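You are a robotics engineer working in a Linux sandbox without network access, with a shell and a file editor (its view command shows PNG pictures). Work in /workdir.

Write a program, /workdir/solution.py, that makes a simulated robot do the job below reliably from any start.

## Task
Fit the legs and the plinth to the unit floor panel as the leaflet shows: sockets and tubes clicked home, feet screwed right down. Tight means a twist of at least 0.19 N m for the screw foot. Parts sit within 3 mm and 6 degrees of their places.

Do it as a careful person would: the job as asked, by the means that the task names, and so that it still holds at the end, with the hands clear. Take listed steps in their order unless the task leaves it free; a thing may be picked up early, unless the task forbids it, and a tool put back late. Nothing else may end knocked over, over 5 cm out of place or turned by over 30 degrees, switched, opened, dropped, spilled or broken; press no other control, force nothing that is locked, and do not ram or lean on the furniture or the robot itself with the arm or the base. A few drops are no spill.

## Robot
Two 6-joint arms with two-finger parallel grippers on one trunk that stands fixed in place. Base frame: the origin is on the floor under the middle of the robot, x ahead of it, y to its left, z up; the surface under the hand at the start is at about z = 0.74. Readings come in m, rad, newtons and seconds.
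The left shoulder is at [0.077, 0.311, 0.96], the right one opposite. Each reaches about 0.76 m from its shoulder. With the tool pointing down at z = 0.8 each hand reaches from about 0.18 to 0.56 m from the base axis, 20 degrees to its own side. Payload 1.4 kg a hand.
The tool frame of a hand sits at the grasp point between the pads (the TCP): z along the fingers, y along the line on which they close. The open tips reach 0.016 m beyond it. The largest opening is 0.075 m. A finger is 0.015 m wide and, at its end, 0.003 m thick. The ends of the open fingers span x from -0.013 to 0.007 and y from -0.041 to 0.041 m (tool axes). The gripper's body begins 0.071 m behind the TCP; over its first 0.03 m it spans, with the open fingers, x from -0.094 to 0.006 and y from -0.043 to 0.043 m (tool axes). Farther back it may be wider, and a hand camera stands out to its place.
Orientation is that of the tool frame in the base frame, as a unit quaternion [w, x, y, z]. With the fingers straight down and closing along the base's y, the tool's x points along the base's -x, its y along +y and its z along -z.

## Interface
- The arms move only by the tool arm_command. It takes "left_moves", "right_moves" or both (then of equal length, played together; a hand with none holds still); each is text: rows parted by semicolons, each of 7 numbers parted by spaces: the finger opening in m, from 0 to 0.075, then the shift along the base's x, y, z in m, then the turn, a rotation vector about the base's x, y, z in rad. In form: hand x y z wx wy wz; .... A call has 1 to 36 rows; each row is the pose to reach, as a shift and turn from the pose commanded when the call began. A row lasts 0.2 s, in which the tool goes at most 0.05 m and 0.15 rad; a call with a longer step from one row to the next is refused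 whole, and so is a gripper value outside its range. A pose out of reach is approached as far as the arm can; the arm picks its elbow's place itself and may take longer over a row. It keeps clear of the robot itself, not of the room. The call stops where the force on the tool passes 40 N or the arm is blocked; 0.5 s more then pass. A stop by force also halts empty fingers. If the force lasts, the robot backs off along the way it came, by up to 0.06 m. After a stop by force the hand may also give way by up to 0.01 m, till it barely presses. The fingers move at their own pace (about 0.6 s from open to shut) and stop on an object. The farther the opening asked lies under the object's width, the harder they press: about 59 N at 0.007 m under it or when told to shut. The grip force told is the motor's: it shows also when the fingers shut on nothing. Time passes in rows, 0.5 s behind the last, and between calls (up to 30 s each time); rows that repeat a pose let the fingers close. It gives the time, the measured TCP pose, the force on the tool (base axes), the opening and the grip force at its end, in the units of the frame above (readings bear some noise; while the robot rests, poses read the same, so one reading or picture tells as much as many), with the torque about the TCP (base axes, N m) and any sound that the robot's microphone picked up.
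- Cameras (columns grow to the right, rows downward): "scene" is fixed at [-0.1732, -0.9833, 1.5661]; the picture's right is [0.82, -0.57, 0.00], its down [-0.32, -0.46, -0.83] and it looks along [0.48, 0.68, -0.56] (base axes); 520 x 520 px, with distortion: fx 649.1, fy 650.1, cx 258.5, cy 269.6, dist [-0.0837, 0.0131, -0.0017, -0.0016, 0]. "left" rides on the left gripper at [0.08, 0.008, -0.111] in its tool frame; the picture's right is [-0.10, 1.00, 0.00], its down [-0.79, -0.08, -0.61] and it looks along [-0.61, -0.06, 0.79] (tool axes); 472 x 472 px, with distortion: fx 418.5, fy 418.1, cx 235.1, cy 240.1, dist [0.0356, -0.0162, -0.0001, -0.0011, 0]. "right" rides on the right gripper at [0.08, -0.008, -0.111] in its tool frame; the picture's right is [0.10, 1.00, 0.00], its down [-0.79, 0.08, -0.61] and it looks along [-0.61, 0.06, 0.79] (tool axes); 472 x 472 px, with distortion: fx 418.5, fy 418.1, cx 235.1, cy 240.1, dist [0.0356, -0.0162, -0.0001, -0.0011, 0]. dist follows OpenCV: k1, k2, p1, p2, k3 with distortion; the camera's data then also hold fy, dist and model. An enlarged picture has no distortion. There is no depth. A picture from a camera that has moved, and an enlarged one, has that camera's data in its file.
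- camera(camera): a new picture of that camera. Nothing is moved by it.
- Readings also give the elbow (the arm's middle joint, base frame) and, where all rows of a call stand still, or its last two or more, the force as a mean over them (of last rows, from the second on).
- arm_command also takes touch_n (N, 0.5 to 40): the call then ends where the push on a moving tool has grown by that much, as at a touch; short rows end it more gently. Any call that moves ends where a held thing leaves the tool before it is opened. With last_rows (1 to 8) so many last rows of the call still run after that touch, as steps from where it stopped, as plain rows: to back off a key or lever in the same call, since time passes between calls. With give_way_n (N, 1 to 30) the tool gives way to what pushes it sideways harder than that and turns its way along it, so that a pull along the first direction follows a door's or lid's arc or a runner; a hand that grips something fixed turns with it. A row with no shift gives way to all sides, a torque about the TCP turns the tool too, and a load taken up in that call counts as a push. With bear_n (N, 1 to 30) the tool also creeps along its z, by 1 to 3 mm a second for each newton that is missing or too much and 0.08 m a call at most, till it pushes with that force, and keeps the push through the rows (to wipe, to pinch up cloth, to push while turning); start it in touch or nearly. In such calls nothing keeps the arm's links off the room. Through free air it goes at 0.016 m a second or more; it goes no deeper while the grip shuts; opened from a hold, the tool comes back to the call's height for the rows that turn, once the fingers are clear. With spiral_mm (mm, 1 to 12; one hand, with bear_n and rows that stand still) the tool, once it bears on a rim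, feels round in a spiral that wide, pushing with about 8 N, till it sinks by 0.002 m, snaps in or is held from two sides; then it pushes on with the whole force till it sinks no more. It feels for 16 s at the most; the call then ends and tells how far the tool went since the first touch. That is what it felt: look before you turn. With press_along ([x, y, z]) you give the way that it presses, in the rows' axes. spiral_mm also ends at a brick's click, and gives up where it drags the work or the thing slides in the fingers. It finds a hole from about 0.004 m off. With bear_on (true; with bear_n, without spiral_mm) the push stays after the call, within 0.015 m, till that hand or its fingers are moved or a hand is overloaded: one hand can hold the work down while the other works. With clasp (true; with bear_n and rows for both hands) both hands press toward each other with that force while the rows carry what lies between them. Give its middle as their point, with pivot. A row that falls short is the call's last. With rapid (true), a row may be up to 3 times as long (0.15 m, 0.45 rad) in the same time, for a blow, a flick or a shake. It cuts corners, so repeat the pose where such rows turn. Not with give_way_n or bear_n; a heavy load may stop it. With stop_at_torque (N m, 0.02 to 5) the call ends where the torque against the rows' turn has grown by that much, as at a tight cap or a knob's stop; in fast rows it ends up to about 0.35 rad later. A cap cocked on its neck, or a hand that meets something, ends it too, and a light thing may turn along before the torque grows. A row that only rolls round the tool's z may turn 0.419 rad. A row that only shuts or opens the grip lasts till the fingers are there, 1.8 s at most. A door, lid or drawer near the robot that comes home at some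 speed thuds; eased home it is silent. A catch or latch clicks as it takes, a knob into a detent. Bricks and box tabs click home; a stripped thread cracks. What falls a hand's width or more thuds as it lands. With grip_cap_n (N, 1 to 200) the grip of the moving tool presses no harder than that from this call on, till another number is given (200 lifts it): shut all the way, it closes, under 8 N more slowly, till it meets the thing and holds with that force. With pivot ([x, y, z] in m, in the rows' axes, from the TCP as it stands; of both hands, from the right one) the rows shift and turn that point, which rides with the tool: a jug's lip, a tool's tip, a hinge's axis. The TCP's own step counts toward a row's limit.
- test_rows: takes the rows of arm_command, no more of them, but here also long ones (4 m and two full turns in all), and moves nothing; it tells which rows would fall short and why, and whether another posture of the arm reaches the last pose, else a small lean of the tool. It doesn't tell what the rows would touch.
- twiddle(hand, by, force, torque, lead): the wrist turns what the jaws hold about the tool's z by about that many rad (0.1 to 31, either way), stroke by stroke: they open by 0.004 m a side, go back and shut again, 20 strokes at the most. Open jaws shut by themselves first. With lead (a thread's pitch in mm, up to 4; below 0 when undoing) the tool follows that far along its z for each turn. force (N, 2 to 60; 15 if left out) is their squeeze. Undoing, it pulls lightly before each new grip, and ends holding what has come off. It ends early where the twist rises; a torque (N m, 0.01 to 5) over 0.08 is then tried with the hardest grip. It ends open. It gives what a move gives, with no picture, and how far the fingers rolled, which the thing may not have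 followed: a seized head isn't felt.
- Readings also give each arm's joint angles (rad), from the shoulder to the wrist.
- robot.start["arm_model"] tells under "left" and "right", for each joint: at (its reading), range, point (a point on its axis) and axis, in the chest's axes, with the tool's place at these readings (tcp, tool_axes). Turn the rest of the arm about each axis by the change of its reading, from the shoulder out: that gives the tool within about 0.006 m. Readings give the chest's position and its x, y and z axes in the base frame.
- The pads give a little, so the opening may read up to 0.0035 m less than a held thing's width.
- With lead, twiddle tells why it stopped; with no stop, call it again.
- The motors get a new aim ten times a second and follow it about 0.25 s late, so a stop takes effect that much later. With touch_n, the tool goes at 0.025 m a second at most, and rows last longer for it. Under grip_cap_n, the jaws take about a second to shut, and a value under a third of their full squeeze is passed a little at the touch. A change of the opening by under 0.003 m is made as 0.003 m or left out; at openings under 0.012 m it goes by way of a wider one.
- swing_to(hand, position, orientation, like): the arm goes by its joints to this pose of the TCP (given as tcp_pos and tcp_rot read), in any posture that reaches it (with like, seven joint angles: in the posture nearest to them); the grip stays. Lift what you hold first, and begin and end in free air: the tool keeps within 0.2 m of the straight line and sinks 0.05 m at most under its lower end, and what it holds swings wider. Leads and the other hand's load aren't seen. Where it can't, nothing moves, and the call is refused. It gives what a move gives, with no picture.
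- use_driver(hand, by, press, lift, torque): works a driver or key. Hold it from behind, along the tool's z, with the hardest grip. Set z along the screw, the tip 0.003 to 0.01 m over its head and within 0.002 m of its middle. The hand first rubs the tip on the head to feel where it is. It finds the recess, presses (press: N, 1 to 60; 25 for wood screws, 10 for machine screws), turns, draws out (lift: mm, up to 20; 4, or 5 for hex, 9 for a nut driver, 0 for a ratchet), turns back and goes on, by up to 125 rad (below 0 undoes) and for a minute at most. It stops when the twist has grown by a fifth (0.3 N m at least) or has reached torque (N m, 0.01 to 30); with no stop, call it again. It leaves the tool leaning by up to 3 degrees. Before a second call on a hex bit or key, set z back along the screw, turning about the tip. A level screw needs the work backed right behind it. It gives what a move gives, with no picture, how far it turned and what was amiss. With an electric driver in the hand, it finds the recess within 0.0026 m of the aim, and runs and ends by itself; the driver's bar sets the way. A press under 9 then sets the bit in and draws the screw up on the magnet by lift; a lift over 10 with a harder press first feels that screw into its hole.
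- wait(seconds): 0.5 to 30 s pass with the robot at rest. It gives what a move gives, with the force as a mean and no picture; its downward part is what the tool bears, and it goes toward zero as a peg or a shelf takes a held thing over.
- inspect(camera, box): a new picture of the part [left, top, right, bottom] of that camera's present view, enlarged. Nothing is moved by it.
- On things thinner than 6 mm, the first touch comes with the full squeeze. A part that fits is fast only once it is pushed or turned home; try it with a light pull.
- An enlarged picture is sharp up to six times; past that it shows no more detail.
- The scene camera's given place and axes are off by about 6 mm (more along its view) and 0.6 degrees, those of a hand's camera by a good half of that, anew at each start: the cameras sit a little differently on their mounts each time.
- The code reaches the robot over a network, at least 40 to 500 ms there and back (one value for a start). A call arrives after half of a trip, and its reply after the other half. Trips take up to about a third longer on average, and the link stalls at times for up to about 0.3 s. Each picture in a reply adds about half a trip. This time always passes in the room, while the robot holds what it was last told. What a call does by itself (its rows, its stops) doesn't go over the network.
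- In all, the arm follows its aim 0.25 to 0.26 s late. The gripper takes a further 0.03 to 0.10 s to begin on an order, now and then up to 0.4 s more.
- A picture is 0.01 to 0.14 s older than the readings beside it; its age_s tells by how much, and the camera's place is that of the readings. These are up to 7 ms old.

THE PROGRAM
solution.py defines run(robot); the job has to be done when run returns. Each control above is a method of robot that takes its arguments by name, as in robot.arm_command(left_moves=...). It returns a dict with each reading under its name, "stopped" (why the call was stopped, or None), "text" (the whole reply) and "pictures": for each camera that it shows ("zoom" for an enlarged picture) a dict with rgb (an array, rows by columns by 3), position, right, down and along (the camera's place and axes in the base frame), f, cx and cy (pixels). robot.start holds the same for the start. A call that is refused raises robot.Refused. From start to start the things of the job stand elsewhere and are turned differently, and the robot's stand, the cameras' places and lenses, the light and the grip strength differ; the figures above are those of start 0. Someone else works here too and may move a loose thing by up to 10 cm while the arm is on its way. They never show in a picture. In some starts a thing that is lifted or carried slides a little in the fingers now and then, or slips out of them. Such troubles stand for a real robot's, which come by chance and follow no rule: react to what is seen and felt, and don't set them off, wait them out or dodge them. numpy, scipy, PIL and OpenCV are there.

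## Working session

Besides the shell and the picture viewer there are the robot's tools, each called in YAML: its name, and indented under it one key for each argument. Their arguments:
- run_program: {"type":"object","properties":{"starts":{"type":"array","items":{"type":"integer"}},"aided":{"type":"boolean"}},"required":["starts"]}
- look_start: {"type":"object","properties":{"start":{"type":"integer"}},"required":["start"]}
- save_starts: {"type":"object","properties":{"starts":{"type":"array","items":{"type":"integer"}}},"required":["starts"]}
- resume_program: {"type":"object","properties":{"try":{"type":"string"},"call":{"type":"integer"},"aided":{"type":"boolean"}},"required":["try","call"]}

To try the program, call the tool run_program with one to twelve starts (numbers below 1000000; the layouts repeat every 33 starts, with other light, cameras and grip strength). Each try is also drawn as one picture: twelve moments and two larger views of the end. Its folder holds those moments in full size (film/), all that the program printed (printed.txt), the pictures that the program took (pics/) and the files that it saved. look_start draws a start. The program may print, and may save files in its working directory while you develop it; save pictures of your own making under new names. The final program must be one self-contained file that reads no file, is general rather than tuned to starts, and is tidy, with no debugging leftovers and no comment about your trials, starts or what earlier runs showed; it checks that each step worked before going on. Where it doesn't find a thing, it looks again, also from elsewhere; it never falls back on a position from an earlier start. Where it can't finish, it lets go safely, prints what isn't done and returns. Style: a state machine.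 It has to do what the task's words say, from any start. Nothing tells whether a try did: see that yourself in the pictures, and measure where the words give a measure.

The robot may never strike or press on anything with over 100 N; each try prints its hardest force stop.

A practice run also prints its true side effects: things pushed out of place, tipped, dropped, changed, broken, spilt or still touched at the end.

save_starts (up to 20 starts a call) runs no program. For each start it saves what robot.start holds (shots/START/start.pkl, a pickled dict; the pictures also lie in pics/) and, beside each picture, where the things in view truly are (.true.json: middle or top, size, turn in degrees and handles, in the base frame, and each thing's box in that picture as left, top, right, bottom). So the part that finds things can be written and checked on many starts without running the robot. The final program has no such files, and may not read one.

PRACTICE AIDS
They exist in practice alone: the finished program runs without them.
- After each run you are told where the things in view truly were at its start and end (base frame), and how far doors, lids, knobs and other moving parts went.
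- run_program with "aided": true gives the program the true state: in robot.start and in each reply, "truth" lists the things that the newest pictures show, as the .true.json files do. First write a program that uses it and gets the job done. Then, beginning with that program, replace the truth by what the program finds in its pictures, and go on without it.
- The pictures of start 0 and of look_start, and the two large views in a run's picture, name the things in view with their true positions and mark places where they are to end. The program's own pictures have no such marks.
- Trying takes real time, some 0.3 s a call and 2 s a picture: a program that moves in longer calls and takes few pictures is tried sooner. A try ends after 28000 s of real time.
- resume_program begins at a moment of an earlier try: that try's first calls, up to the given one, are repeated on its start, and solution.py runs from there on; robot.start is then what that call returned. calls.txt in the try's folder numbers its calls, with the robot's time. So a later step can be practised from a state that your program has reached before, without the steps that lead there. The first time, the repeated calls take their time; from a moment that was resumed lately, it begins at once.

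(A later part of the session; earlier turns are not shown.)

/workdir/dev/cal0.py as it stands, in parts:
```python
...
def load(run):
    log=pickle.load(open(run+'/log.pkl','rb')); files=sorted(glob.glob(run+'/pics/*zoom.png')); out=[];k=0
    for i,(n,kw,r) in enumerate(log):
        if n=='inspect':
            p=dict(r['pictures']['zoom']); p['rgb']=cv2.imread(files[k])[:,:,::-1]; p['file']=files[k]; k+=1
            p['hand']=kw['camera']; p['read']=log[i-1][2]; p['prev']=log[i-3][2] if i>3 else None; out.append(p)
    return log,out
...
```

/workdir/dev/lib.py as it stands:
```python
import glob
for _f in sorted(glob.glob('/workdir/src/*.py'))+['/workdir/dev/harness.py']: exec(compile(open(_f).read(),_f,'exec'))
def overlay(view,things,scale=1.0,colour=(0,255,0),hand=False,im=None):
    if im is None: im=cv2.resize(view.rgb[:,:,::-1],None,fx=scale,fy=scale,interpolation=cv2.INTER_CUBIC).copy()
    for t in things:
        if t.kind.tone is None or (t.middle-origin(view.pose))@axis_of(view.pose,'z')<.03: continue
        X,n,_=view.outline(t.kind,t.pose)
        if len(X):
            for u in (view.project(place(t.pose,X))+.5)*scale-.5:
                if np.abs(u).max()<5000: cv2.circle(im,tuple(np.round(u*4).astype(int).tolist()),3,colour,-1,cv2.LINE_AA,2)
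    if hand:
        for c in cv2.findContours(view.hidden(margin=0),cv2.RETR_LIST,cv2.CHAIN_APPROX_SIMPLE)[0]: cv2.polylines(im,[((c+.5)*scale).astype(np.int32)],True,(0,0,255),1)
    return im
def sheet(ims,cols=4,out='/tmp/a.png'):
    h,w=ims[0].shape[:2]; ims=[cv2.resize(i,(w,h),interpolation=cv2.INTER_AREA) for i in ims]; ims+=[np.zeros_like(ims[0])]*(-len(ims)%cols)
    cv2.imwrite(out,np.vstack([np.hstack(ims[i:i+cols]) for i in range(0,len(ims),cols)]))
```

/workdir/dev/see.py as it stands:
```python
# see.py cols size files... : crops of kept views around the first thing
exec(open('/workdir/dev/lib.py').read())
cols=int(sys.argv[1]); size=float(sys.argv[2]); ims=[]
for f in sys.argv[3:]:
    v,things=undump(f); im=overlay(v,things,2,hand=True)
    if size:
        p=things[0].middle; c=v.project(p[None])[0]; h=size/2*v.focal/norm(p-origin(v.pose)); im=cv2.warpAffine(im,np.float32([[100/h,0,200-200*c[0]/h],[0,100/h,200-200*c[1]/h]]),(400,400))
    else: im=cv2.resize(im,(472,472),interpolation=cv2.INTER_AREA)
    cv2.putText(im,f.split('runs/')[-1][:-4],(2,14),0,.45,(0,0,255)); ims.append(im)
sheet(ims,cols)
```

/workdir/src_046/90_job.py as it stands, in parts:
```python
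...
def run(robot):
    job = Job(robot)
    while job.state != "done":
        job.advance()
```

run_program:
  starts: [70,78,89,74,93,92,69,91,95,98,85,81]
  aided: true

```text
start 70: the program ran to its end; ended at 1885 s after 964 calls; force stops 0; side effects: none; picture: runs/046_start70/film.png
truly, at the start (base frame, m): unit floor panel middle [0.505, 0.037, 0.749], turned -90.0 degrees; plinth clip middle [0.34, 0.176, 0.748], turned 177.0 degrees; plinth clip middle [0.388, -0.404, 0.748], turned -138.0 degrees; short navy plinth middle [0.664, 0.025, 0.805], turned -90.0 degrees; leg socket middle [0.65, 0.392, 0.758], turned -177.0 degrees; leg tube middle [0.397, 0.244, 0.79], turned -79.0 degrees; screw foot middle [0.779, 0.306, 0.76], turned 58.0 degrees; leg socket middle [0.481, -0.171, 0.768], turned -90.0 degrees; leg tube middle [0.402, -0.206, 0.756], turned 102.0 degrees; screw foot middle [0.688, -0.198, 0.76], turned -15.0 degrees; leg socket middle [0.484, 0.263, 0.768], turned -87.0 degrees; leg tube middle [0.353, 0.339, 0.79], turned -94.0 degrees; screw foot middle [0.414, 0.454, 0.76], turned -121.0 degrees; leg tube middle [0.344, -0.317, 0.756], turned -142.0 degrees; screw foot middle [0.502, -0.359, 0.76], turned 116.0 degrees; leg parts holder middle [0.525, 0.309, 0.751], turned -87.0 degrees
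truly, at the end (base frame, m): unit floor panel middle [0.505, 0.039, 0.749], turned -92.0 degrees; plinth clip middle [0.568, 0.143, 0.79], turned -90.0 degrees; plinth clip middle [0.561, -0.067, 0.791], turned -88.0 degrees; short navy plinth middle [0.6, 0.038, 0.818], turned -92.0 degrees; leg tube middle [0.548, -0.067, 0.813], turned -117.0 degrees; screw foot middle [0.426, -0.063, 0.867], turned -145.0 degrees; leg socket middle [0.548, -0.067, 0.764], turned -87.0 degrees; screw foot middle [0.433, 0.147, 0.867], turned 23.0 degrees; leg socket middle [0.555, 0.143, 0.764], turned -93.0 degrees; leg tube middle [0.555, 0.143, 0.813], turned 120.0 degrees; screw foot middle [0.555, 0.143, 0.867], turned -162.0 degrees; leg socket middle [0.433, 0.147, 0.764], turned -52.0 degrees; leg tube middle [0.433, 0.147, 0.813], turned -149.0 degrees; screw foot middle [0.548, -0.067, 0.867], turned 154.0 degrees; leg parts holder middle [0.525, 0.309, 0.751], turned -87.0 degrees; leg parts holder middle [0.525, -0.215, 0.751], turned -90.0 degrees
check_plinth: the plinth is not at its seat with its pins in the eyes
legs and plinth are fitted

start 78: the program ran to its end; ended at 2726 s after 1334 calls; force stops 0; side effects: none; picture: runs/046_start78/film.png
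truly, at the start (base frame, m): unit floor panel middle [0.463, -0.045, 0.749], turned -6.0 degrees; plinth clip middle [0.351, 0.398, 0.748], turned 27.0 degrees; plinth clip middle [0.496, -0.476, 0.748], turned 151.0 degrees; short navy plinth middle [0.672, -0.074, 0.805], turned -89.0 degrees; leg socket middle [0.495, 0.256, 0.768], turned -90.0 degrees; leg tube middle [0.366, 0.152, 0.756], turned 124.0 degrees; screw foot middle [0.442, 0.369, 0.76], turned 0.0 degrees; leg socket middle [0.481, -0.271, 0.768], turned -90.0 degrees; leg tube middle [0.388, -0.239, 0.756], turned -125.0 degrees; screw foot middle [0.569, -0.271, 0.766], turned -90.0 degrees; leg socket middle [0.494, 0.168, 0.768], turned -90.0 degrees; leg tube middle [0.383, 0.228, 0.756], turned 134.0 degrees; screw foot middle [0.738, 0.128, 0.76], turned 101.0 degrees; leg socket middle [0.378, -0.428, 0.758], turned -111.0 degrees; leg tube middle [0.386, -0.332, 0.79], turned -79.0 degrees; screw foot middle [0.681, -0.316, 0.76], turned 20.0 degrees
truly, at the end (base frame, m): unit floor panel middle [0.461, -0.045, 0.749], turned -9.0 degrees; plinth clip middle [0.573, -0.001, 0.79], turned -8.0 degrees; short navy plinth middle [0.476, 0.049, 0.818], turned -8.0 degrees; leg socket middle [0.346, -0.103, 0.764], turned -139.0 degrees; leg tube middle [0.553, -0.135, 0.813], turned 50.0 degrees; screw foot middle [0.364, 0.018, 0.867], turned -54.0 degrees; leg socket middle [0.571, -0.014, 0.764], turned -64.0 degrees; leg tube middle [0.571, -0.014, 0.813], turned -134.0 degrees; leg socket middle [0.553, -0.135, 0.764], turned -126.0 degrees; leg tube middle [0.346, -0.103, 0.813], turned 151.0 degrees; screw foot middle [0.553, -0.135, 0.867], turned 49.0 degrees; screw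 foot middle [0.571, -0.014, 0.867], turned 46.0 degrees; leg parts holder middle [0.525, -0.315, 0.751], turned -89.0 degrees; leg parts holder middle [0.538, 0.212, 0.751], turned -90.0 degrees
hang_plinth: the plinth has shifted in the fingers
hang_plinth: no place to look from
hang_plinth: no place to look from
hang_plinth: no free way for the right arm
nudge_plinth: the plinth is not at its seat
check_plinth: the plinth is not at its seat with its pins in the eyes
legs and plinth are fitted

start 89: the program ran to its end; ended at 2032 s after 1043 calls; force stops 0; side effects: none; picture: runs/046_start89/film.png
truly, at the start (base frame, m): unit floor panel middle [0.468, -0.149, 0.749], turned -87.0 degrees; plinth clip middle [0.458, 0.324, 0.748], turned -90.0 degrees; plinth clip middle [0.444, -0.638, 0.748], turned -34.0 degrees; short navy plinth middle [0.65, -0.144, 0.805], turned -88.0 degrees; leg socket middle [0.495, 0.181, 0.768], turned -87.0 degrees; leg tube middle [0.369, 0.049, 0.756], turned -4.0 degrees; screw foot middle [0.702, 0.076, 0.76], turned -90.0 degrees; leg socket middle [0.481, -0.371, 0.768], turned -90.0 degrees; leg tube middle [0.324, -0.377, 0.756], turned -128.0 degrees; screw foot middle [0.632, -0.369, 0.76], turned -84.0 degrees; leg socket middle [0.499, 0.093, 0.768], turned -87.0 degrees; leg tube middle [0.389, 0.155, 0.756], turned -152.0 degrees; screw foot middle [0.56, 0.319, 0.76], turned 144.0 degrees; leg socket middle [0.547, -0.562, 0.758], turned 49.0 degrees; leg tube middle [0.387, -0.452, 0.756], turned -88.0 degrees; screw foot middle [0.731, -0.305, 0.76], turned 79.0 degrees
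truly, at the end (base frame, m): unit floor panel middle [0.467, -0.147, 0.749], turned -86.0 degrees; plinth clip middle [0.534, -0.248, 0.79], turned -90.0 degrees; plinth clip middle [0.518, -0.039, 0.79], turned -90.0 degrees; short navy plinth middle [0.561, -0.142, 0.818], turned -85.0 degrees; leg socket middle [0.384, -0.048, 0.764], turned -113.0 degrees; screw foot middle [0.384, -0.048, 0.867], turned -77.0 degrees; leg socket middle [0.506, -0.039, 0.764], turned -51.0 degrees; leg tube middle [0.521, -0.249, 0.813], turned -177.0 degrees; screw foot middle [0.506, -0.039, 0.867], turned -41.0 degrees; leg socket middle [0.399, -0.257, 0.764], turned -119.0 degrees; leg tube middle [0.506, -0.039, 0.813], turned 142.0 degrees; screw foot middle [0.521, -0.249, 0.867], turned 76.0 degrees; leg socket middle [0.521, -0.249, 0.764], turned 87.0 degrees; leg tube middle [0.399, -0.257, 0.813], turned -168.0 degrees; screw foot middle [0.399, -0.257, 0.867], turned -68.0 degrees; leg parts holder middle [0.525, -0.415, 0.751], turned -90.0 degrees
choose: no foot is in sight
legs and plinth are fitted

start 74: the program ran to its end; ended at 2097 s after 972 calls; force stops 0; side effects: none; picture: runs/046_start74/film.png
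truly, at the start (base frame, m): unit floor panel middle [0.505, -0.099, 0.749], turned -89.0 degrees; plinth clip middle [0.694, 0.245, 0.748], turned -26.0 degrees; plinth clip middle [0.379, -0.534, 0.748], turned 26.0 degrees; short navy plinth middle [0.663, -0.1, 0.805], turned -90.0 degrees; leg socket middle [0.493, 0.216, 0.768], turned -89.0 degrees; leg tube middle [0.335, 0.124, 0.756], turned -33.0 degrees; leg socket middle [0.5, -0.321, 0.768], turned -94.0 degrees; leg tube middle [0.344, -0.186, 0.756], turned -98.0 degrees; screw foot middle [0.504, -0.548, 0.76], turned 28.0 degrees; leg socket middle [0.495, 0.128, 0.768], turned -89.0 degrees; leg tube middle [0.38, 0.225, 0.756], turned 139.0 degrees; screw foot middle [0.583, 0.353, 0.76], turned -72.0 degrees; leg socket middle [0.483, -0.473, 0.759], turned 95.0 degrees; leg tube middle [0.393, -0.446, 0.756], turned 1.0 degrees; screw foot middle [0.35, -0.368, 0.76], turned -3.0 degrees; leg parts holder middle [0.541, -0.367, 0.751], turned -94.0 degrees
truly, at the end (base frame, m): unit floor panel middle [0.508, -0.102, 0.749], turned -91.0 degrees; plinth clip middle [0.569, 0.002, 0.79], turned -89.0 degrees; plinth clip middle [0.565, -0.208, 0.79], turned -90.0 degrees; short navy plinth middle [0.603, -0.103, 0.818], turned -91.0 degrees; leg socket middle [0.435, 0.005, 0.764], turned -121.0 degrees; leg tube middle [0.435, 0.005, 0.813], turned 38.0 degrees; screw foot middle [0.43, -0.205, 0.867], turned -107.0 degrees; leg socket middle [0.552, -0.208, 0.764], turned -86.0 degrees; leg tube middle [0.552, -0.208, 0.813], turned -177.0 degrees; screw foot middle [0.435, 0.005, 0.867], turned 102.0 degrees; leg socket middle [0.43, -0.205, 0.764], turned -127.0 degrees; leg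 tube middle [0.43, -0.205, 0.813], turned 133.0 degrees; screw foot middle [0.557, 0.002, 0.867], turned -103.0 degrees; leg tube middle [0.557, 0.002, 0.813], turned 150.0 degrees; screw foot middle [0.552, -0.208, 0.867], turned 27.0 degrees; leg parts holder middle [0.541, -0.367, 0.751], turned -94.0 degrees
legs and plinth are fitted

start 93: the program ran to its end; ended at 3024 s after 1429 calls; force stops 0; side effects: none; picture: runs/046_start93/film.png
truly, at the start (base frame, m): unit floor panel middle [0.455, 0.058, 0.749], turned -2.0 degrees; plinth clip middle [0.37, 0.442, 0.748], turned -126.0 degrees; plinth clip middle [0.376, -0.392, 0.748], turned -59.0 degrees; short navy plinth middle [0.66, 0.064, 0.805], turned -90.0 degrees; leg socket middle [0.483, 0.447, 0.758], turned 95.0 degrees; leg tube middle [0.361, 0.263, 0.756], turned 1.0 degrees; screw foot middle [0.726, 0.294, 0.76], turned 51.0 degrees; leg socket middle [0.51, -0.147, 0.768], turned -99.0 degrees; screw foot middle [0.609, -0.356, 0.76], turned 89.0 degrees; leg socket middle [0.474, 0.244, 0.768], turned -85.0 degrees; leg tube middle [0.377, 0.346, 0.79], turned -57.0 degrees; screw foot middle [0.696, 0.431, 0.76], turned -175.0 degrees; leg socket middle [0.496, -0.234, 0.768], turned -99.0 degrees; leg tube middle [0.402, -0.245, 0.756], turned 98.0 degrees; screw foot middle [0.516, -0.384, 0.76], turned -178.0 degrees; leg parts holder middle [0.514, 0.291, 0.751], turned -85.0 degrees
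truly, at the end (base frame, m): unit floor panel middle [0.45, 0.058, 0.749], turned -5.0 degrees; plinth clip middle [0.349, 0.125, 0.79], turned 1.0 degrees; plinth clip middle [0.549, 0.104, 0.79], turned 51.0 degrees; short navy plinth middle [0.479, 0.15, 0.818], turned -5.0 degrees; leg socket middle [0.558, 0.096, 0.764], turned 44.0 degrees; leg tube middle [0.339, -0.009, 0.813], turned -144.0 degrees; screw foot middle [0.548, -0.026, 0.867], turned 18.0 degrees; leg socket middle [0.548, -0.026, 0.764], turned -94.0 degrees; leg tube middle [0.548, -0.026, 0.813], turned 144.0 degrees; screw foot middle [0.558, 0.096, 0.867], turned 127.0 degrees; leg socket middle [0.349, 0.113, 0.764], turned -108.0 degrees; leg tube middle [0.349, 0.113, 0.813], turned -102.0 degrees; screw foot middle [0.339, -0.009, 0.867], turned -171.0 degrees; leg tube middle [0.558, 0.096, 0.813], turned -137.0 degrees; screw foot middle [0.349, 0.113, 0.867], turned -117.0 degrees; leg parts holder middle [0.514, 0.291, 0.751], turned -85.0 degrees
take: the tube is not where it was
check_plinth: the plinth is not at its seat
hang_plinth: no free way for the right arm
check_plinth: the plinth is not at its seat
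check_clips: the plinth is not where it was
take_plinth: a part slipped out of the left hand
take_plinth: the plinth is not where it was
turn_clip: the clip cannot be reached
not done: plinth 1

start 92: the program ran to its end; ended at 1768 s after 905 calls; force stops 0; side effects: none; picture: runs/046_start92/film.png
truly, at the start (base frame, m): unit floor panel middle [0.434, 0.057, 0.749], turned -90.0 degrees; plinth clip middle [0.324, -0.435, 0.748], turned -43.0 degrees; short navy plinth middle [0.63, 0.16, 0.805], turned -107.0 degrees; leg socket middle [0.392, 0.357, 0.768], turned -89.0 degrees; leg tube middle [0.277, 0.25, 0.756], turned 175.0 degrees; screw foot middle [0.565, 0.37, 0.76], turned 95.0 degrees; leg socket middle [0.367, -0.204, 0.759], turned 168.0 degrees; leg tube middle [0.302, -0.149, 0.756], turned 50.0 degrees; screw foot middle [0.635, -0.26, 0.76], turned 151.0 degrees; leg socket middle [0.392, 0.269, 0.768], turned -89.0 degrees; leg tube middle [0.311, 0.327, 0.756], turned 74.0 degrees; screw foot middle [0.507, 0.5, 0.76], turned 160.0 degrees; leg socket middle [0.455, -0.4, 0.758], turned 58.0 degrees; leg tube middle [0.319, -0.287, 0.756], turned 175.0 degrees; screw foot middle [0.622, -0.136, 0.76], turned 66.0 degrees; leg parts holder middle [0.436, 0.314, 0.751], turned -89.0 degrees
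truly, at the end (base frame, m): unit floor panel middle [0.441, 0.046, 0.749], turned -94.0 degrees; plinth clip middle [0.509, 0.146, 0.79], turned -95.0 degrees; plinth clip middle [0.492, -0.063, 0.79], turned -94.0 degrees; short navy plinth middle [0.536, 0.038, 0.818], turned -95.0 degrees; leg socket middle [0.496, 0.148, 0.764], turned -120.0 degrees; leg tube middle [0.375, 0.157, 0.813], turned 151.0 degrees; screw foot middle [0.375, 0.157, 0.867], turned 66.0 degrees; leg socket middle [0.359, -0.052, 0.764], turned -175.0 degrees; leg tube middle [0.359, -0.052, 0.813], turned 115.0 degrees; screw foot middle [0.48, -0.062, 0.867], turned 180.0 degrees; leg socket middle [0.375, 0.157, 0.764], turned -110.0 degrees; leg tube middle [0.48, -0.062, 0.813], turned 97.0 degrees; screw foot middle [0.496, 0.148, 0.867], turned 115.0 degrees; leg socket middle [0.48, -0.062, 0.764], turned 103.0 degrees; leg tube middle [0.496, 0.148, 0.813], turned -120.0 degrees; screw foot middle [0.359, -0.052, 0.867], turned 81.0 degrees
legs and plinth are fitted

start 69: the program ran to its end; ended at 2089 s after 1047 calls; force stops 0; side effects: none; picture: runs/046_start69/film.png
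truly, at the start (base frame, m): unit floor panel middle [0.424, -0.099, 0.749], turned -93.0 degrees; plinth clip middle [0.325, 0.371, 0.748], turned -79.0 degrees; plinth clip middle [0.357, -0.484, 0.748], turned 1.0 degrees; short navy plinth middle [0.652, -0.041, 0.805], turned -69.0 degrees; leg socket middle [0.431, 0.209, 0.768], turned -90.0 degrees; leg tube middle [0.319, 0.116, 0.756], turned 125.0 degrees; screw foot middle [0.55, 0.286, 0.76], turned -179.0 degrees; leg socket middle [0.431, -0.321, 0.768], turned -90.0 degrees; leg tube middle [0.308, -0.317, 0.756], turned 141.0 degrees; screw foot middle [0.615, -0.498, 0.76], turned 36.0 degrees; leg socket middle [0.431, 0.121, 0.768], turned -90.0 degrees; leg tube middle [0.318, 0.227, 0.756], turned 140.0 degrees; screw foot middle [0.413, 0.325, 0.76], turned 82.0 degrees; leg socket middle [0.454, -0.488, 0.758], turned 88.0 degrees; leg tube middle [0.324, -0.371, 0.756], turned 147.0 degrees; screw foot middle [0.673, -0.356, 0.76], turned -62.0 degrees
truly, at the end (base frame, m): unit floor panel middle [0.425, -0.1, 0.749], turned -92.0 degrees; plinth clip middle [0.488, 0.003, 0.79], turned -91.0 degrees; plinth clip middle [0.481, -0.207, 0.79], turned -91.0 degrees; short navy plinth middle [0.52, -0.103, 0.818], turned -92.0 degrees; leg socket middle [0.476, 0.003, 0.764], turned -112.0 degrees; leg tube middle [0.467, -0.206, 0.813], turned -57.0 degrees; screw foot middle [0.354, 0.008, 0.867], turned 110.0 degrees; leg socket middle [0.467, -0.206, 0.764], turned -76.0 degrees; leg tube middle [0.346, -0.202, 0.813], turned 149.0 degrees; screw foot middle [0.467, -0.206, 0.867], turned 70.0 degrees; leg socket middle [0.354, 0.008, 0.764], turned -112.0 degrees; leg tube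 middle [0.476, 0.003, 0.813], turned 12.0 degrees; screw foot middle [0.476, 0.003, 0.867], turned 48.0 degrees; leg socket middle [0.346, -0.202, 0.764], turned 127.0 degrees; screw foot middle [0.346, -0.202, 0.867], turned -19.0 degrees; leg parts holder middle [0.475, -0.365, 0.751], turned -90.0 degrees
take: the tube is not where it was
choose: no tube is in sight
legs and plinth are fitted

start 91: the program ran to its end; ended at 1981 s after 999 calls; force stops 0; side effects: none; picture: runs/046_start91/film.png
truly, at the start (base frame, m): unit floor panel middle [0.445, -0.1, 0.749], turned -90.0 degrees; plinth clip middle [0.326, 0.371, 0.748], turned -165.0 degrees; plinth clip middle [0.423, -0.518, 0.748], turned 79.0 degrees; short navy plinth middle [0.634, -0.15, 0.805], turned -73.0 degrees; leg tube middle [0.271, 0.138, 0.756], turned -164.0 degrees; screw foot middle [0.586, 0.259, 0.76], turned -73.0 degrees; leg socket middle [0.431, -0.321, 0.768], turned -90.0 degrees; leg tube middle [0.28, -0.28, 0.756], turned 28.0 degrees; screw foot middle [0.356, -0.297, 0.76], turned 86.0 degrees; leg socket middle [0.352, 0.105, 0.758], turned -41.0 degrees; leg tube middle [0.299, 0.218, 0.756], turned -128.0 degrees; screw foot middle [0.659, 0.116, 0.76], turned -142.0 degrees; leg socket middle [0.431, -0.409, 0.768], turned -90.0 degrees; leg tube middle [0.335, -0.391, 0.756], turned -54.0 degrees; screw foot middle [0.679, -0.454, 0.76], turned -116.0 degrees; leg parts holder middle [0.475, 0.165, 0.751], turned -90.0 degrees
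truly, at the end (base frame, m): unit floor panel middle [0.444, -0.099, 0.749], turned -90.0 degrees; plinth clip middle [0.503, 0.006, 0.791], turned -89.0 degrees; plinth clip middle [0.504, -0.204, 0.791], turned -90.0 degrees; short navy plinth middle [0.538, -0.098, 0.818], turned -90.0 degrees; leg socket middle [0.37, -0.204, 0.764], turned 71.0 degrees; leg tube middle [0.492, -0.204, 0.813], turned 125.0 degrees; screw foot middle [0.492, -0.204, 0.867], turned -124.0 degrees; leg socket middle [0.491, 0.006, 0.764], turned -56.0 degrees; leg tube middle [0.37, -0.204, 0.813], turned -57.0 degrees; leg socket middle [0.369, 0.006, 0.764], turned -51.0 degrees; leg tube middle [0.491, 0.006, 0.813], turned 130.0 degrees; screw foot middle [0.369, 0.006, 0.867], turned -148.0 degrees; leg socket middle [0.492, -0.204, 0.764], turned -61.0 degrees; screw foot middle [0.37, -0.204, 0.867], turned -60.0 degrees; leg parts holder middle [0.475, -0.365, 0.751], turned -90.0 degrees; leg parts holder middle [0.475, 0.165, 0.751], turned -90.0 degrees
take: the socket is not where it was
legs and plinth are fitted

start 95: the program ran to its end; ended at 2130 s after 1030 calls; force stops 0; side effects: none; picture: runs/046_start95/film.png
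truly, at the start (base frame, m): unit floor panel middle [0.49, -0.05, 0.749], turned -97.0 degrees; plinth clip middle [0.496, 0.391, 0.748], turned 140.0 degrees; plinth clip middle [0.396, -0.443, 0.748], turned 73.0 degrees; short navy plinth middle [0.681, -0.009, 0.805], turned -96.0 degrees; leg socket middle [0.481, 0.259, 0.768], turned -90.0 degrees; leg tube middle [0.337, 0.204, 0.756], turned 87.0 degrees; screw foot middle [0.745, 0.297, 0.76], turned 88.0 degrees; leg socket middle [0.481, -0.271, 0.768], turned -90.0 degrees; leg tube middle [0.346, -0.284, 0.756], turned 85.0 degrees; screw foot middle [0.568, -0.437, 0.76], turned -110.0 degrees; leg socket middle [0.481, 0.171, 0.768], turned -90.0 degrees; leg tube middle [0.388, 0.183, 0.79], turned -92.0 degrees; screw foot middle [0.381, 0.329, 0.76], turned -4.0 degrees; leg socket middle [0.481, -0.359, 0.768], turned -90.0 degrees; leg tube middle [0.414, -0.279, 0.756], turned -89.0 degrees; screw foot middle [0.753, -0.215, 0.76], turned 155.0 degrees
truly, at the end (base frame, m): unit floor panel middle [0.479, -0.05, 0.749], turned -97.0 degrees; plinth clip middle [0.525, -0.162, 0.791], turned -97.0 degrees; plinth clip middle [0.552, 0.046, 0.79], turned -97.0 degrees; short navy plinth middle [0.574, -0.062, 0.818], turned -98.0 degrees; leg socket middle [0.418, 0.063, 0.764], turned -123.0 degrees; leg tube middle [0.418, 0.063, 0.813], turned 161.0 degrees; screw foot middle [0.418, 0.063, 0.867], turned 67.0 degrees; leg socket middle [0.392, -0.145, 0.764], turned -67.0 degrees; leg tube middle [0.513, -0.16, 0.813], turned -162.0 degrees; screw foot middle [0.513, -0.161, 0.867], turned -48.0 degrees; leg socket middle [0.539, 0.048, 0.764], turned -98.0 degrees; leg tube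 middle [0.539, 0.048, 0.813], turned -50.0 degrees; screw foot middle [0.539, 0.048, 0.867], turned -31.0 degrees; leg socket middle [0.513, -0.16, 0.764], turned -62.0 degrees; leg tube middle [0.392, -0.145, 0.813], turned 171.0 degrees; screw foot middle [0.392, -0.145, 0.867], turned -177.0 degrees
legs and plinth are fitted

start 98: the program ran to its end; ended at 2248 s after 1106 calls; force stops 0; side effects: none; picture: runs/046_start98/film.png
truly, at the start (base frame, m): unit floor panel middle [0.475, 0.053, 0.749], turned -86.0 degrees; plinth clip middle [0.359, 0.439, 0.748], turned 156.0 degrees; plinth clip middle [0.397, -0.326, 0.748], turned -108.0 degrees; short navy plinth middle [0.696, -0.012, 0.805], turned -98.0 degrees; leg socket middle [0.481, 0.359, 0.768], turned -90.0 degrees; leg tube middle [0.378, 0.283, 0.756], turned -180.0 degrees; screw foot middle [0.44, 0.46, 0.76], turned -96.0 degrees; leg socket middle [0.51, -0.164, 0.768], turned -93.0 degrees; leg tube middle [0.342, -0.172, 0.756], turned 154.0 degrees; screw foot middle [0.653, -0.199, 0.76], turned 135.0 degrees; leg socket middle [0.481, 0.271, 0.768], turned -90.0 degrees; leg tube middle [0.318, 0.312, 0.756], turned -48.0 degrees; screw foot middle [0.75, 0.258, 0.76], turned -26.0 degrees; leg socket middle [0.563, -0.38, 0.758], turned -152.0 degrees; leg tube middle [0.423, -0.239, 0.79], turned -79.0 degrees; screw foot middle [0.433, -0.462, 0.76], turned -155.0 degrees
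truly, at the end (base frame, m): unit floor panel middle [0.475, 0.057, 0.749], turned -87.0 degrees; plinth clip middle [0.528, 0.165, 0.791], turned -87.0 degrees; plinth clip middle [0.541, -0.045, 0.79], turned -88.0 degrees; short navy plinth middle [0.57, 0.062, 0.818], turned -86.0 degrees; leg socket middle [0.394, 0.157, 0.764], turned -121.0 degrees; leg tube middle [0.394, 0.157, 0.813], turned 126.0 degrees; screw foot middle [0.516, 0.164, 0.867], turned -135.0 degrees; leg socket middle [0.528, -0.046, 0.764], turned -89.0 degrees; leg tube middle [0.528, -0.046, 0.813], turned -141.0 degrees; screw foot middle [0.406, -0.053, 0.867], turned -158.0 degrees; leg socket middle [0.516, 0.164, 0.764], turned -105.0 degrees; leg tube middle [0.406, -0.053, 0.813], turned 77.0 degrees; screw foot middle [0.394, 0.157, 0.867], turned -84.0 degrees; leg socket middle [0.406, -0.053, 0.764], turned -111.0 degrees; leg tube middle [0.516, 0.164, 0.813], turned -31.0 degrees; screw foot middle [0.528, -0.046, 0.867], turned -105.0 degrees
insert: a part slipped out of the right hand
take: the foot was missed
take: the foot was missed
legs and plinth are fitted

start 85: the program ran to its end; ended at 2481 s after 1174 calls; force stops 0; side effects: none; picture: runs/046_start85/film.png
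truly, at the start (base frame, m): unit floor panel middle [0.545, -0.05, 0.749], turned -90.0 degrees; plinth clip middle [0.558, 0.403, 0.748], turned 74.0 degrees; plinth clip middle [0.415, -0.537, 0.748], turned -121.0 degrees; short navy plinth middle [0.711, -0.035, 0.805], turned -85.0 degrees; leg socket middle [0.54, 0.312, 0.759], turned -170.0 degrees; leg tube middle [0.443, 0.139, 0.79], turned 169.0 degrees; leg socket middle [0.54, -0.254, 0.768], turned -91.0 degrees; leg tube middle [0.386, -0.212, 0.756], turned 93.0 degrees; screw foot middle [0.792, -0.301, 0.76], turned -13.0 degrees; leg socket middle [0.531, 0.171, 0.768], turned -90.0 degrees; leg tube middle [0.397, 0.243, 0.756], turned 71.0 degrees; screw foot middle [0.38, -0.034, 0.76], turned -74.0 degrees; leg socket middle [0.54, -0.504, 0.758], turned 61.0 degrees; leg tube middle [0.411, -0.371, 0.756], turned 69.0 degrees; screw foot middle [0.454, -0.255, 0.76], turned 80.0 degrees; leg parts holder middle [0.583, -0.298, 0.751], turned -91.0 degrees
truly, at the end (base frame, m): unit floor panel middle [0.548, -0.049, 0.749], turned -91.0 degrees; plinth clip middle [0.605, -0.157, 0.79], turned -99.0 degrees; plinth clip middle [0.61, 0.054, 0.79], turned -90.0 degrees; short navy plinth middle [0.711, -0.035, 0.805], turned -85.0 degrees; leg socket middle [0.598, 0.055, 0.764], turned 100.0 degrees; leg tube middle [0.598, 0.055, 0.813], turned 163.0 degrees; leg socket middle [0.593, -0.155, 0.764], turned -77.0 degrees; leg tube middle [0.471, -0.152, 0.813], turned -74.0 degrees; screw foot middle [0.81, -0.268, 0.76], turned -106.0 degrees; leg socket middle [0.476, 0.058, 0.764], turned -102.0 degrees; leg tube middle [0.476, 0.058, 0.813], turned 144.0 degrees; screw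 foot middle [0.598, 0.055, 0.867], turned -47.0 degrees; leg socket middle [0.471, -0.152, 0.764], turned 98.0 degrees; leg tube middle [0.593, -0.155, 0.813], turned -166.0 degrees; screw foot middle [0.593, -0.155, 0.867], turned 92.0 degrees; leg parts holder middle [0.583, -0.298, 0.751], turned -91.0 degrees
take: the clip was missed
set_down: a part slipped out of the right hand
choose: no foot can be brought to its seat
choose: no foot can be brought to its seat
choose: no foot can be brought to its seat
choose: no foot can be brought to its seat
choose: no foot can be brought to its seat
choose: no foot can be brought to its seat
choose: no foot can be brought to its seat
not done: foot 4, plinth 1

start 81: the program ran to its end; ended at 1924 s after 983 calls; force stops 0; side effects: none; picture: runs/046_start81/film.png
truly, at the start (base frame, m): unit floor panel middle [0.495, -0.1, 0.749], turned -90.0 degrees; plinth clip middle [0.39, 0.401, 0.748], turned 53.0 degrees; plinth clip middle [0.47, -0.524, 0.748], turned 94.0 degrees; short navy plinth middle [0.758, -0.09, 0.8], turned -86.0 degrees; leg socket middle [0.502, 0.291, 0.758], turned 89.0 degrees; leg tube middle [0.352, 0.111, 0.756], turned 38.0 degrees; screw foot middle [0.605, 0.321, 0.76], turned -165.0 degrees; leg socket middle [0.48, -0.321, 0.768], turned -90.0 degrees; leg tube middle [0.323, -0.166, 0.756], turned 83.0 degrees; screw foot middle [0.386, -0.442, 0.76], turned -84.0 degrees; leg socket middle [0.427, 0.11, 0.759], turned 4.0 degrees; leg tube middle [0.41, 0.251, 0.756], turned 71.0 degrees; screw foot middle [0.675, 0.151, 0.76], turned 148.0 degrees; leg socket middle [0.48, -0.409, 0.768], turned -90.0 degrees; leg tube middle [0.34, -0.333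, 0.756], turned 120.0 degrees; screw foot middle [0.681, -0.418, 0.76], turned 61.0 degrees
truly, at the end (base frame, m): unit floor panel middle [0.494, -0.099, 0.749], turned -90.0 degrees; plinth clip middle [0.552, 0.006, 0.79], turned -91.0 degrees; plinth clip middle [0.553, -0.204, 0.79], turned -90.0 degrees; short navy plinth middle [0.588, -0.099, 0.818], turned -90.0 degrees; leg socket middle [0.541, 0.006, 0.764], turned 58.0 degrees; leg tube middle [0.541, 0.006, 0.813], turned 149.0 degrees; screw foot middle [0.541, 0.006, 0.867], turned 171.0 degrees; leg socket middle [0.541, -0.204, 0.764], turned -81.0 degrees; screw foot middle [0.541, -0.204, 0.867], turned -49.0 degrees; leg socket middle [0.419, -0.204, 0.764], turned 20.0 degrees; leg tube middle [0.541, -0.204, 0.813], turned 131.0 degrees; screw foot middle [0.419, -0.204, 0.867], turned 148.0 degrees; leg socket middle [0.419, 0.006, 0.764], turned -36.0 degrees; leg tube middle [0.419, 0.006, 0.813], turned -157.0 degrees; screw foot middle [0.419, 0.006, 0.867], turned 91.0 degrees; leg parts holder middle [0.524, -0.365, 0.751], turned -90.0 degrees
take_plinth: a part slipped out of the left hand
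legs and plinth are fitted
```

```bash
cd /workdir && cat > dev/fin.py <<'EOF'
import sys,glob,pickle,numpy as np
for d in sorted(glob.glob(f'/workdir/runs/{sys.argv[1]}_start*')):
    try: log=pickle.load(open(d+'/log.pkl','rb'))
    except Exception as e: print(d,e); continue
    last={}
    tp=None; pl=None; clips={}
    for n,kw,r in log:
        T=r.get('truth') or []
        for t in T:
            if 'panel' in t['name']: tp=t
        for t in T:
            if tp is None: continue
            a=np.radians(tp['yaw']); R=np.array([[np.cos(a),np.sin(a),0],[-np.sin(a),np.cos(a),0],[0,0,1]])
            loc=R@(np.array(t['centre'])-[*tp['centre'][:2],0.758])*1e3
            if 'navy' in t['name']: pl=((loc-(0,95.3,60)).round(1).tolist(),t['yaw']-tp['yaw'],t['tilt'])
            if 'clip' in t['name'] and abs(loc[2]-32)<10 and abs(loc[0])<130: clips[int(loc[0]>0)]=(round(float(loc[2]-32),1),round(t['yaw']-tp['yaw']),t['tilt'])
    print(d[-7:],pl,[clips.get(k) for k in (0,1)])
EOF
python3 dev/fin.py 046; for d in runs/046_start*; do echo $d; grep -E "  pin |  clip |STRAIGHT" $d/trace.txt | tail -4 | cut -c1-90; done
```

```text
start69 ([-0.3, -0.3, -0.0], 0.0, 0) [(0.0, 1, 0), (0.0, 1, 0)]
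start70 ([-2.3, -0.3, -0.0], 0.0, 0) [(0.0, 2, 0), (1.0, 4, 5)]
start74 ([-0.7, -0.3, -0.0], 0.0, 0) [(0.0, 2, 0), (0.0, 1, 0)]
start78 ([0.1, -0.1, -0.0], 1.0, 0) [(0.0, 2, 0), (0.0, 1, 0)]
start81 ([0.0, -1.3, -0.0], 0.0, 0) [(0.0, -1, 0), (0.0, 0, 0)]
start85 ([-16.8, 67.4, -13.0], 6.0, 0) [(0.0, 1, 0), (0.0, -8, 0)]
start89 ([1.6, -1.2, -0.0], 1.0, 0) [(0.0, -4, 0), (0.0, -4, 0)]
start91 ([-1.0, -1.3, -0.0], 0.0, 0) [(1.0, 1, 5), (1.0, 0, 5)]
start92 ([1.4, 0.0, -0.0], -1.0, 0) [(0.0, -1, 0), (0.0, 0, 0)]
start93 ([20.9, -1.1, -0.0], 0.0, 0) [(0.0, 6, 0), (0.0, 56, 0)]
start95 ([0.3, 0.5, -0.0], -1.0, 0) [(0.0, 0, 0), (1.0, 0, 5)]
start98 ([-0.0, -0.2, -0.0], 1.0, 0) [(1.0, 0, 5), (0.0, -1, 0)]
runs/046_start69
[1033 2063s]   pin 0 left [-0.9 -0.   0. ] [-0.2 -0.4  0.9] 112 0.8100
[1037 2072s]   pin 1 right [ 0.2  0.9 -0. ] [-0.3 -0.1  0.6] 153 0.9400
[1041 2077s]   clip 0 2.0000 0.7200 58 [36. 42.] 58
[1045 2083s]   clip 1 1.5000 0.7300 69 [30. 32.] 69
runs/046_start70
[950 1860s]   pin 0 left [-1.9  2.1  0. ] [ 0.3 -0.3 -0.5] 140 0.9500
[954 1869s]   pin 1 right [-1.   0.4  0. ] [ 0.3 -0.3 -0.4] 146 0.9600
[958 1874s]   clip 0 -0.9000 0.4800 44 [29. 36.] 39
[962 1880s]   clip 1 -2.2000 0.6200 58 [15.5 21. ] 53
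runs/046_start74
[959 2072s]   pin 0 right [-1.2  0.5  0. ] [-0. -0. -0.] 125 0.9500
[962 2078s]   pin 1 right [-0.6  1.6 -0. ] [-0.1  0.   0.5] 144 0.9500
[966 2084s]   clip 0 2.7000 0.8100 70 [42. 49.] 70
[970 2090s]   clip 1 0.3000 0.6400 62 [23.  28.2] 62
runs/046_start78
[1319 2694s]   pin 0 right [0.5 1.  0. ] [ 0.  -0.1  0. ] 104 0.9900
[1322 2700s]   pin 1 right [ 0.9  0.8 -0. ] [0.  0.3 0.3] 93 0.7800
[1327 2712s]   clip 0 1.9000 0.8400 73 [32. 35.] 73
[1332 2721s]   clip 1 0.8000 0.9100 68 [31. 36.] 68
runs/046_start81
[969 1899s]   pin 0 left [ 0.   0.5 -0. ] [-0.  0. -0.] 73 0.9000
[973 1908s]   pin 1 right [ 0.6 -1.4  0. ] [-0.4 -0.1 -0.2] 127 0.8700
[977 1914s]   clip 0 -3.5000 0.7100 50 [20.  23.2] 40
[981 1919s]   clip 1 -1.7000 0.5000 44 [28. 33.] 44
runs/046_start85
runs/046_start89
[1028 2002s]   pin 1 right [0.  1.4 0. ] [-0.5 -0.3  2.9] 84 0.9800
[1033 2010s]   clip 0 -1.4000 0.6000 57 [43. 45.] 57
[1037 2022s]   clip 0 -1.6000 0.6100 60 [38. 41.] 53
[1041 2026s]   clip 1 -2.2000 0.6500 51 [14. 18.] 51
runs/046_start91
[984 1948s]   pin 0 left [-1.4 -1.5 -0. ] [-0.  -0.8  0.1] 142 0.8900
[988 1957s]   pin 1 right [-0.3 -0.2 -0. ] [-0.2 -0.3  0.3] 135 0.9300
[992 1961s]   clip 0 -1.1000 0.5600 53 [23. 28.] 53
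[997 1974s]   clip 1 4.5000 0.4100 36 [14. 16.] 36
runs/046_start92
[890 1736s]   pin 0 left [ 0.   0.1 -0. ] [ 0.1  0.1 -0.5] 120 0.8300
[894 1744s]   pin 1 right [ 1.1 -0.5  0. ] [ 0.1 -0.6 -0.7] 134 0.9800
[898 1749s]   clip 0 -2.2000 0.6400 53 [26.  34.2] 53
[903 1762s]   clip 1 1.1000 0.4800 45 [26. 28.] 45
runs/046_start93
[1387 2935s]   clip 0 6.6000 0.6100 67 [20. 22.] 67
[1391 2941s]   clip 1 54.3000 0.8700 59 [19. 19.] 59
[1420 2995s]   clip 0 6.8000 0.7700 87 [26. 28.] 87
[1425 3005s]   clip 1 54.0000 0.8200 88 [25.5 31.2] 88
runs/046_start95
[1015 2096s]   pin 0 left [-0.6  0.8 -0. ] [ 0.2 -0.4 -0.5] 123 0.8700
[1019 2106s]   pin 1 right [ 1.  -1.8  0. ] [-0.1 -0.7 -1.1] 141 0.9700
[1023 2110s]   clip 0 -0.5000 0.7100 55 [30. 41.] 55
[1028 2123s]   clip 1 3.3000 0.3100 22 [13.  16.2] 22
runs/046_start98
[1092 2221s]   pin 0 left [-0.5 -1.1 -0. ] [-0.  -0.2 -0.2] 94 0.8700
[1096 2230s]   pin 1 right [0.6 0.4 0. ] [-0.3 -0.2  0.6] 106 0.7800
[1100 2236s]   clip 0 -2.3000 0.6400 35 [6. 9.] 35
[1104 2242s]   clip 1 -1.7000 0.6600 64 [19. 22.] 64
```

```bash
cd /workdir && cat > /tmp/t.py <<'EOF'
import sys,glob,pickle,numpy as np
for d in sorted(glob.glob(f'/workdir/runs/046_start*')):
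    log=pickle.load(open(d+'/log.pkl','rb')); tp=None; st={}; out=[]
    for k,(n,kw,r) in enumerate(log):
        T=r.get('truth') or []
        for t in T:
            if 'panel' in t['name']: tp=t
        for t in T:
            if tp is None or 'clip' not in t['name']: continue
            a=np.radians(tp['yaw']); R=np.array([[np.cos(a),np.sin(a),0],[-np.sin(a),np.cos(a),0],[0,0,1]])
            loc=R@(np.array(t['centre'])-[*tp['centre'][:2],0.758])*1e3
            if abs(loc[2]-32)<5 and abs(loc[0])<130 and abs(loc[1]-55)<15:
                h=int(loc[0]>0); s=t['tilt']
                if st.get(h,0)!=s: out.append(f"{k}:c{h} t{s} z{loc[2]-32:.0f} y{t['yaw']-tp['yaw']:.0f}")
                st[h]=s
    print(d[-7:],' | '.join(out))
    import subprocess
    print('    pecks',subprocess.run(f"awk '/CARRY/{{f=1}} f' {d}/trace.txt | grep -E 'peck|CARRY' | cut -d' ' -f1 | tr '\\n' ' '",shell=True,capture_output=True,text=True).stdout)
EOF
python3 /tmp/t.py; python3 dev/see.py 4 0.1 runs/046_start91/v_099[2]_clip0.pkl runs/046_start91/v_0997_clip1.pkl runs/046_start70/v_0962_clip1.pkl runs/046_start98/v_1100_clip0.pkl
```

```text
start69 994:c0 t1 z0 y2 | 995:c0 t4 z1 y2 | 996:c0 t5 z1 y2 | 996:c1 t4 z1 y2 | 998:c0 t0 z0 y2 | 998:c1 t5 z1 y1 | 1022:c1 t0 z0 y1
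    pecks [956 [995 
start70 940:c0 t5 z1 y7 | 940:c1 t4 z1 y7 | 941:c0 t3 z0 y4 | 941:c1 t2 z0 y4 | 942:c0 t0 z0 y3 | 942:c1 t5 z1 y4
    pecks [788 [823 [909 [941 
start74 415:c0 t1 z0 y0 | 416:c0 t0 z0 y0 | 440:c1 t1 z0 y0 | 441:c1 t0 z0 y0 | 915:c0 t2 z0 y0 | 915:c1 t4 z1 y0 | 917:c0 t5 z1 y2 | 917:c1 t5 z1 y0 | 919:c0 t0 z0 y2 | 919:c1 t0 z0 y1
    pecks [882 [916 
start78 412:c0 t1 z0 y1 | 413:c0 t0 z0 y1 | 436:c1 t1 z0 y-1 | 437:c1 t0 z0 y-1 | 1043:c0 t5 z1 y9 | 1074:c0 t0 z0 y10 | 1169:c1 t5 z1 y6 | 1169:c0 t5 z1 y5 | 1254:c1 t0 z0 y9 | 1254:c0 t0 z0 y7
    pecks [835 [885 [1001 [1042 [1138 [1168 [1246 [1273 
start81 959:c1 t1 z0 y-2 | 960:c0 t1 z0 y-1 | 960:c1 t4 z1 y-1 | 961:c0 t2 z0 y-1 | 961:c1 t5 z1 y0 | 963:c0 t0 z0 y-1 | 963:c1 t0 z0 y0
    pecks [829 [924 [960 
start85 400:c0 t1 z0 y1 | 401:c0 t0 z0 y1 | 508:c1 t1 z0 y0 | 509:c1 t0 z0 y0
    pecks 
start89 433:c0 t1 z0 y0 | 434:c0 t0 z0 y1 | 476:c1 t1 z1 y0 | 477:c1 t0 z0 y0 | 956:c0 t2 z0 y-5 | 958:c1 t5 z1 y-7 | 958:c0 t5 z1 y-5 | 960:c1 t0 z0 y-5 | 960:c0 t0 z0 y-5 | 1000:c1 t1 z0 y-6 | 1015:c1 t0 z0 y-5
    pecks [920 [957 
start91 536:c1 t1 z0 y0 | 537:c1 t0 z0 y0 | 968:c0 t5 z1 y0 | 969:c0 t0 z0 y0 | 973:c0 t1 z0 y1 | 974:c1 t4 z1 y2 | 975:c0 t0 z0 y1 | 975:c1 t3 z0 y0 | 976:c0 t4 z1 y1 | 976:c1 t5 z1 y0 | 977:c0 t5 z1 y1
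    pecks [929 [969 [975 
start92 418:c0 t1 z0 y-1 | 419:c0 t0 z0 y-1 | 449:c1 t1 z0 y-1 | 450:c1 t0 z0 y-1 | 834:c0 t5 z1 y-6 | 861:c0 t0 z0 y-4
    pecks [799 [835 
start93 461:c1 t1 z0 y-1 | 462:c1 t0 z0 y-1 | 988:c0 t5 z1 y4 | 1089:c0 t0 z0 y5 | 1108:c0 t6 z1 y4 | 1108:c1 t5 z1 y4 | 1109:c0 t0 z0 y4 | 1109:c1 t0 z0 y4 | 1114:c1 t5 z1 y5 | 1119:c0 t6 z3 y0 | 1250:c0 t0 z0 y1 | 1250:c1 t0 z0 y8 | 1254:c0 t1 z1 y6 | 1399:c0 t0 z0 y6
    pecks [887 [936 [981 [987 [1081 [1109 [1115 [1246 [1335 [1395 
start95 518:c1 t1 z1 y2 | 519:c1 t0 z0 y2 | 965:c1 t5 z1 y5 | 965:c0 t5 z1 y5 | 967:c0 t0 z0 y5
    pecks [929 [966 
start98 457:c0 t1 z0 y-1 | 458:c0 t0 z0 y0 | 1033:c1 t5 z1 y-4 | 1035:c0 t5 z1 y-4 | 1035:c1 t0 z0 y-2 | 1063:c0 t4 z1 y-4 | 1065:c0 t5 z1 y-4 | 1083:c0 t4 z1 y0 | 1087:c0 t5 z1 y0
    pecks [992 [1034 
```

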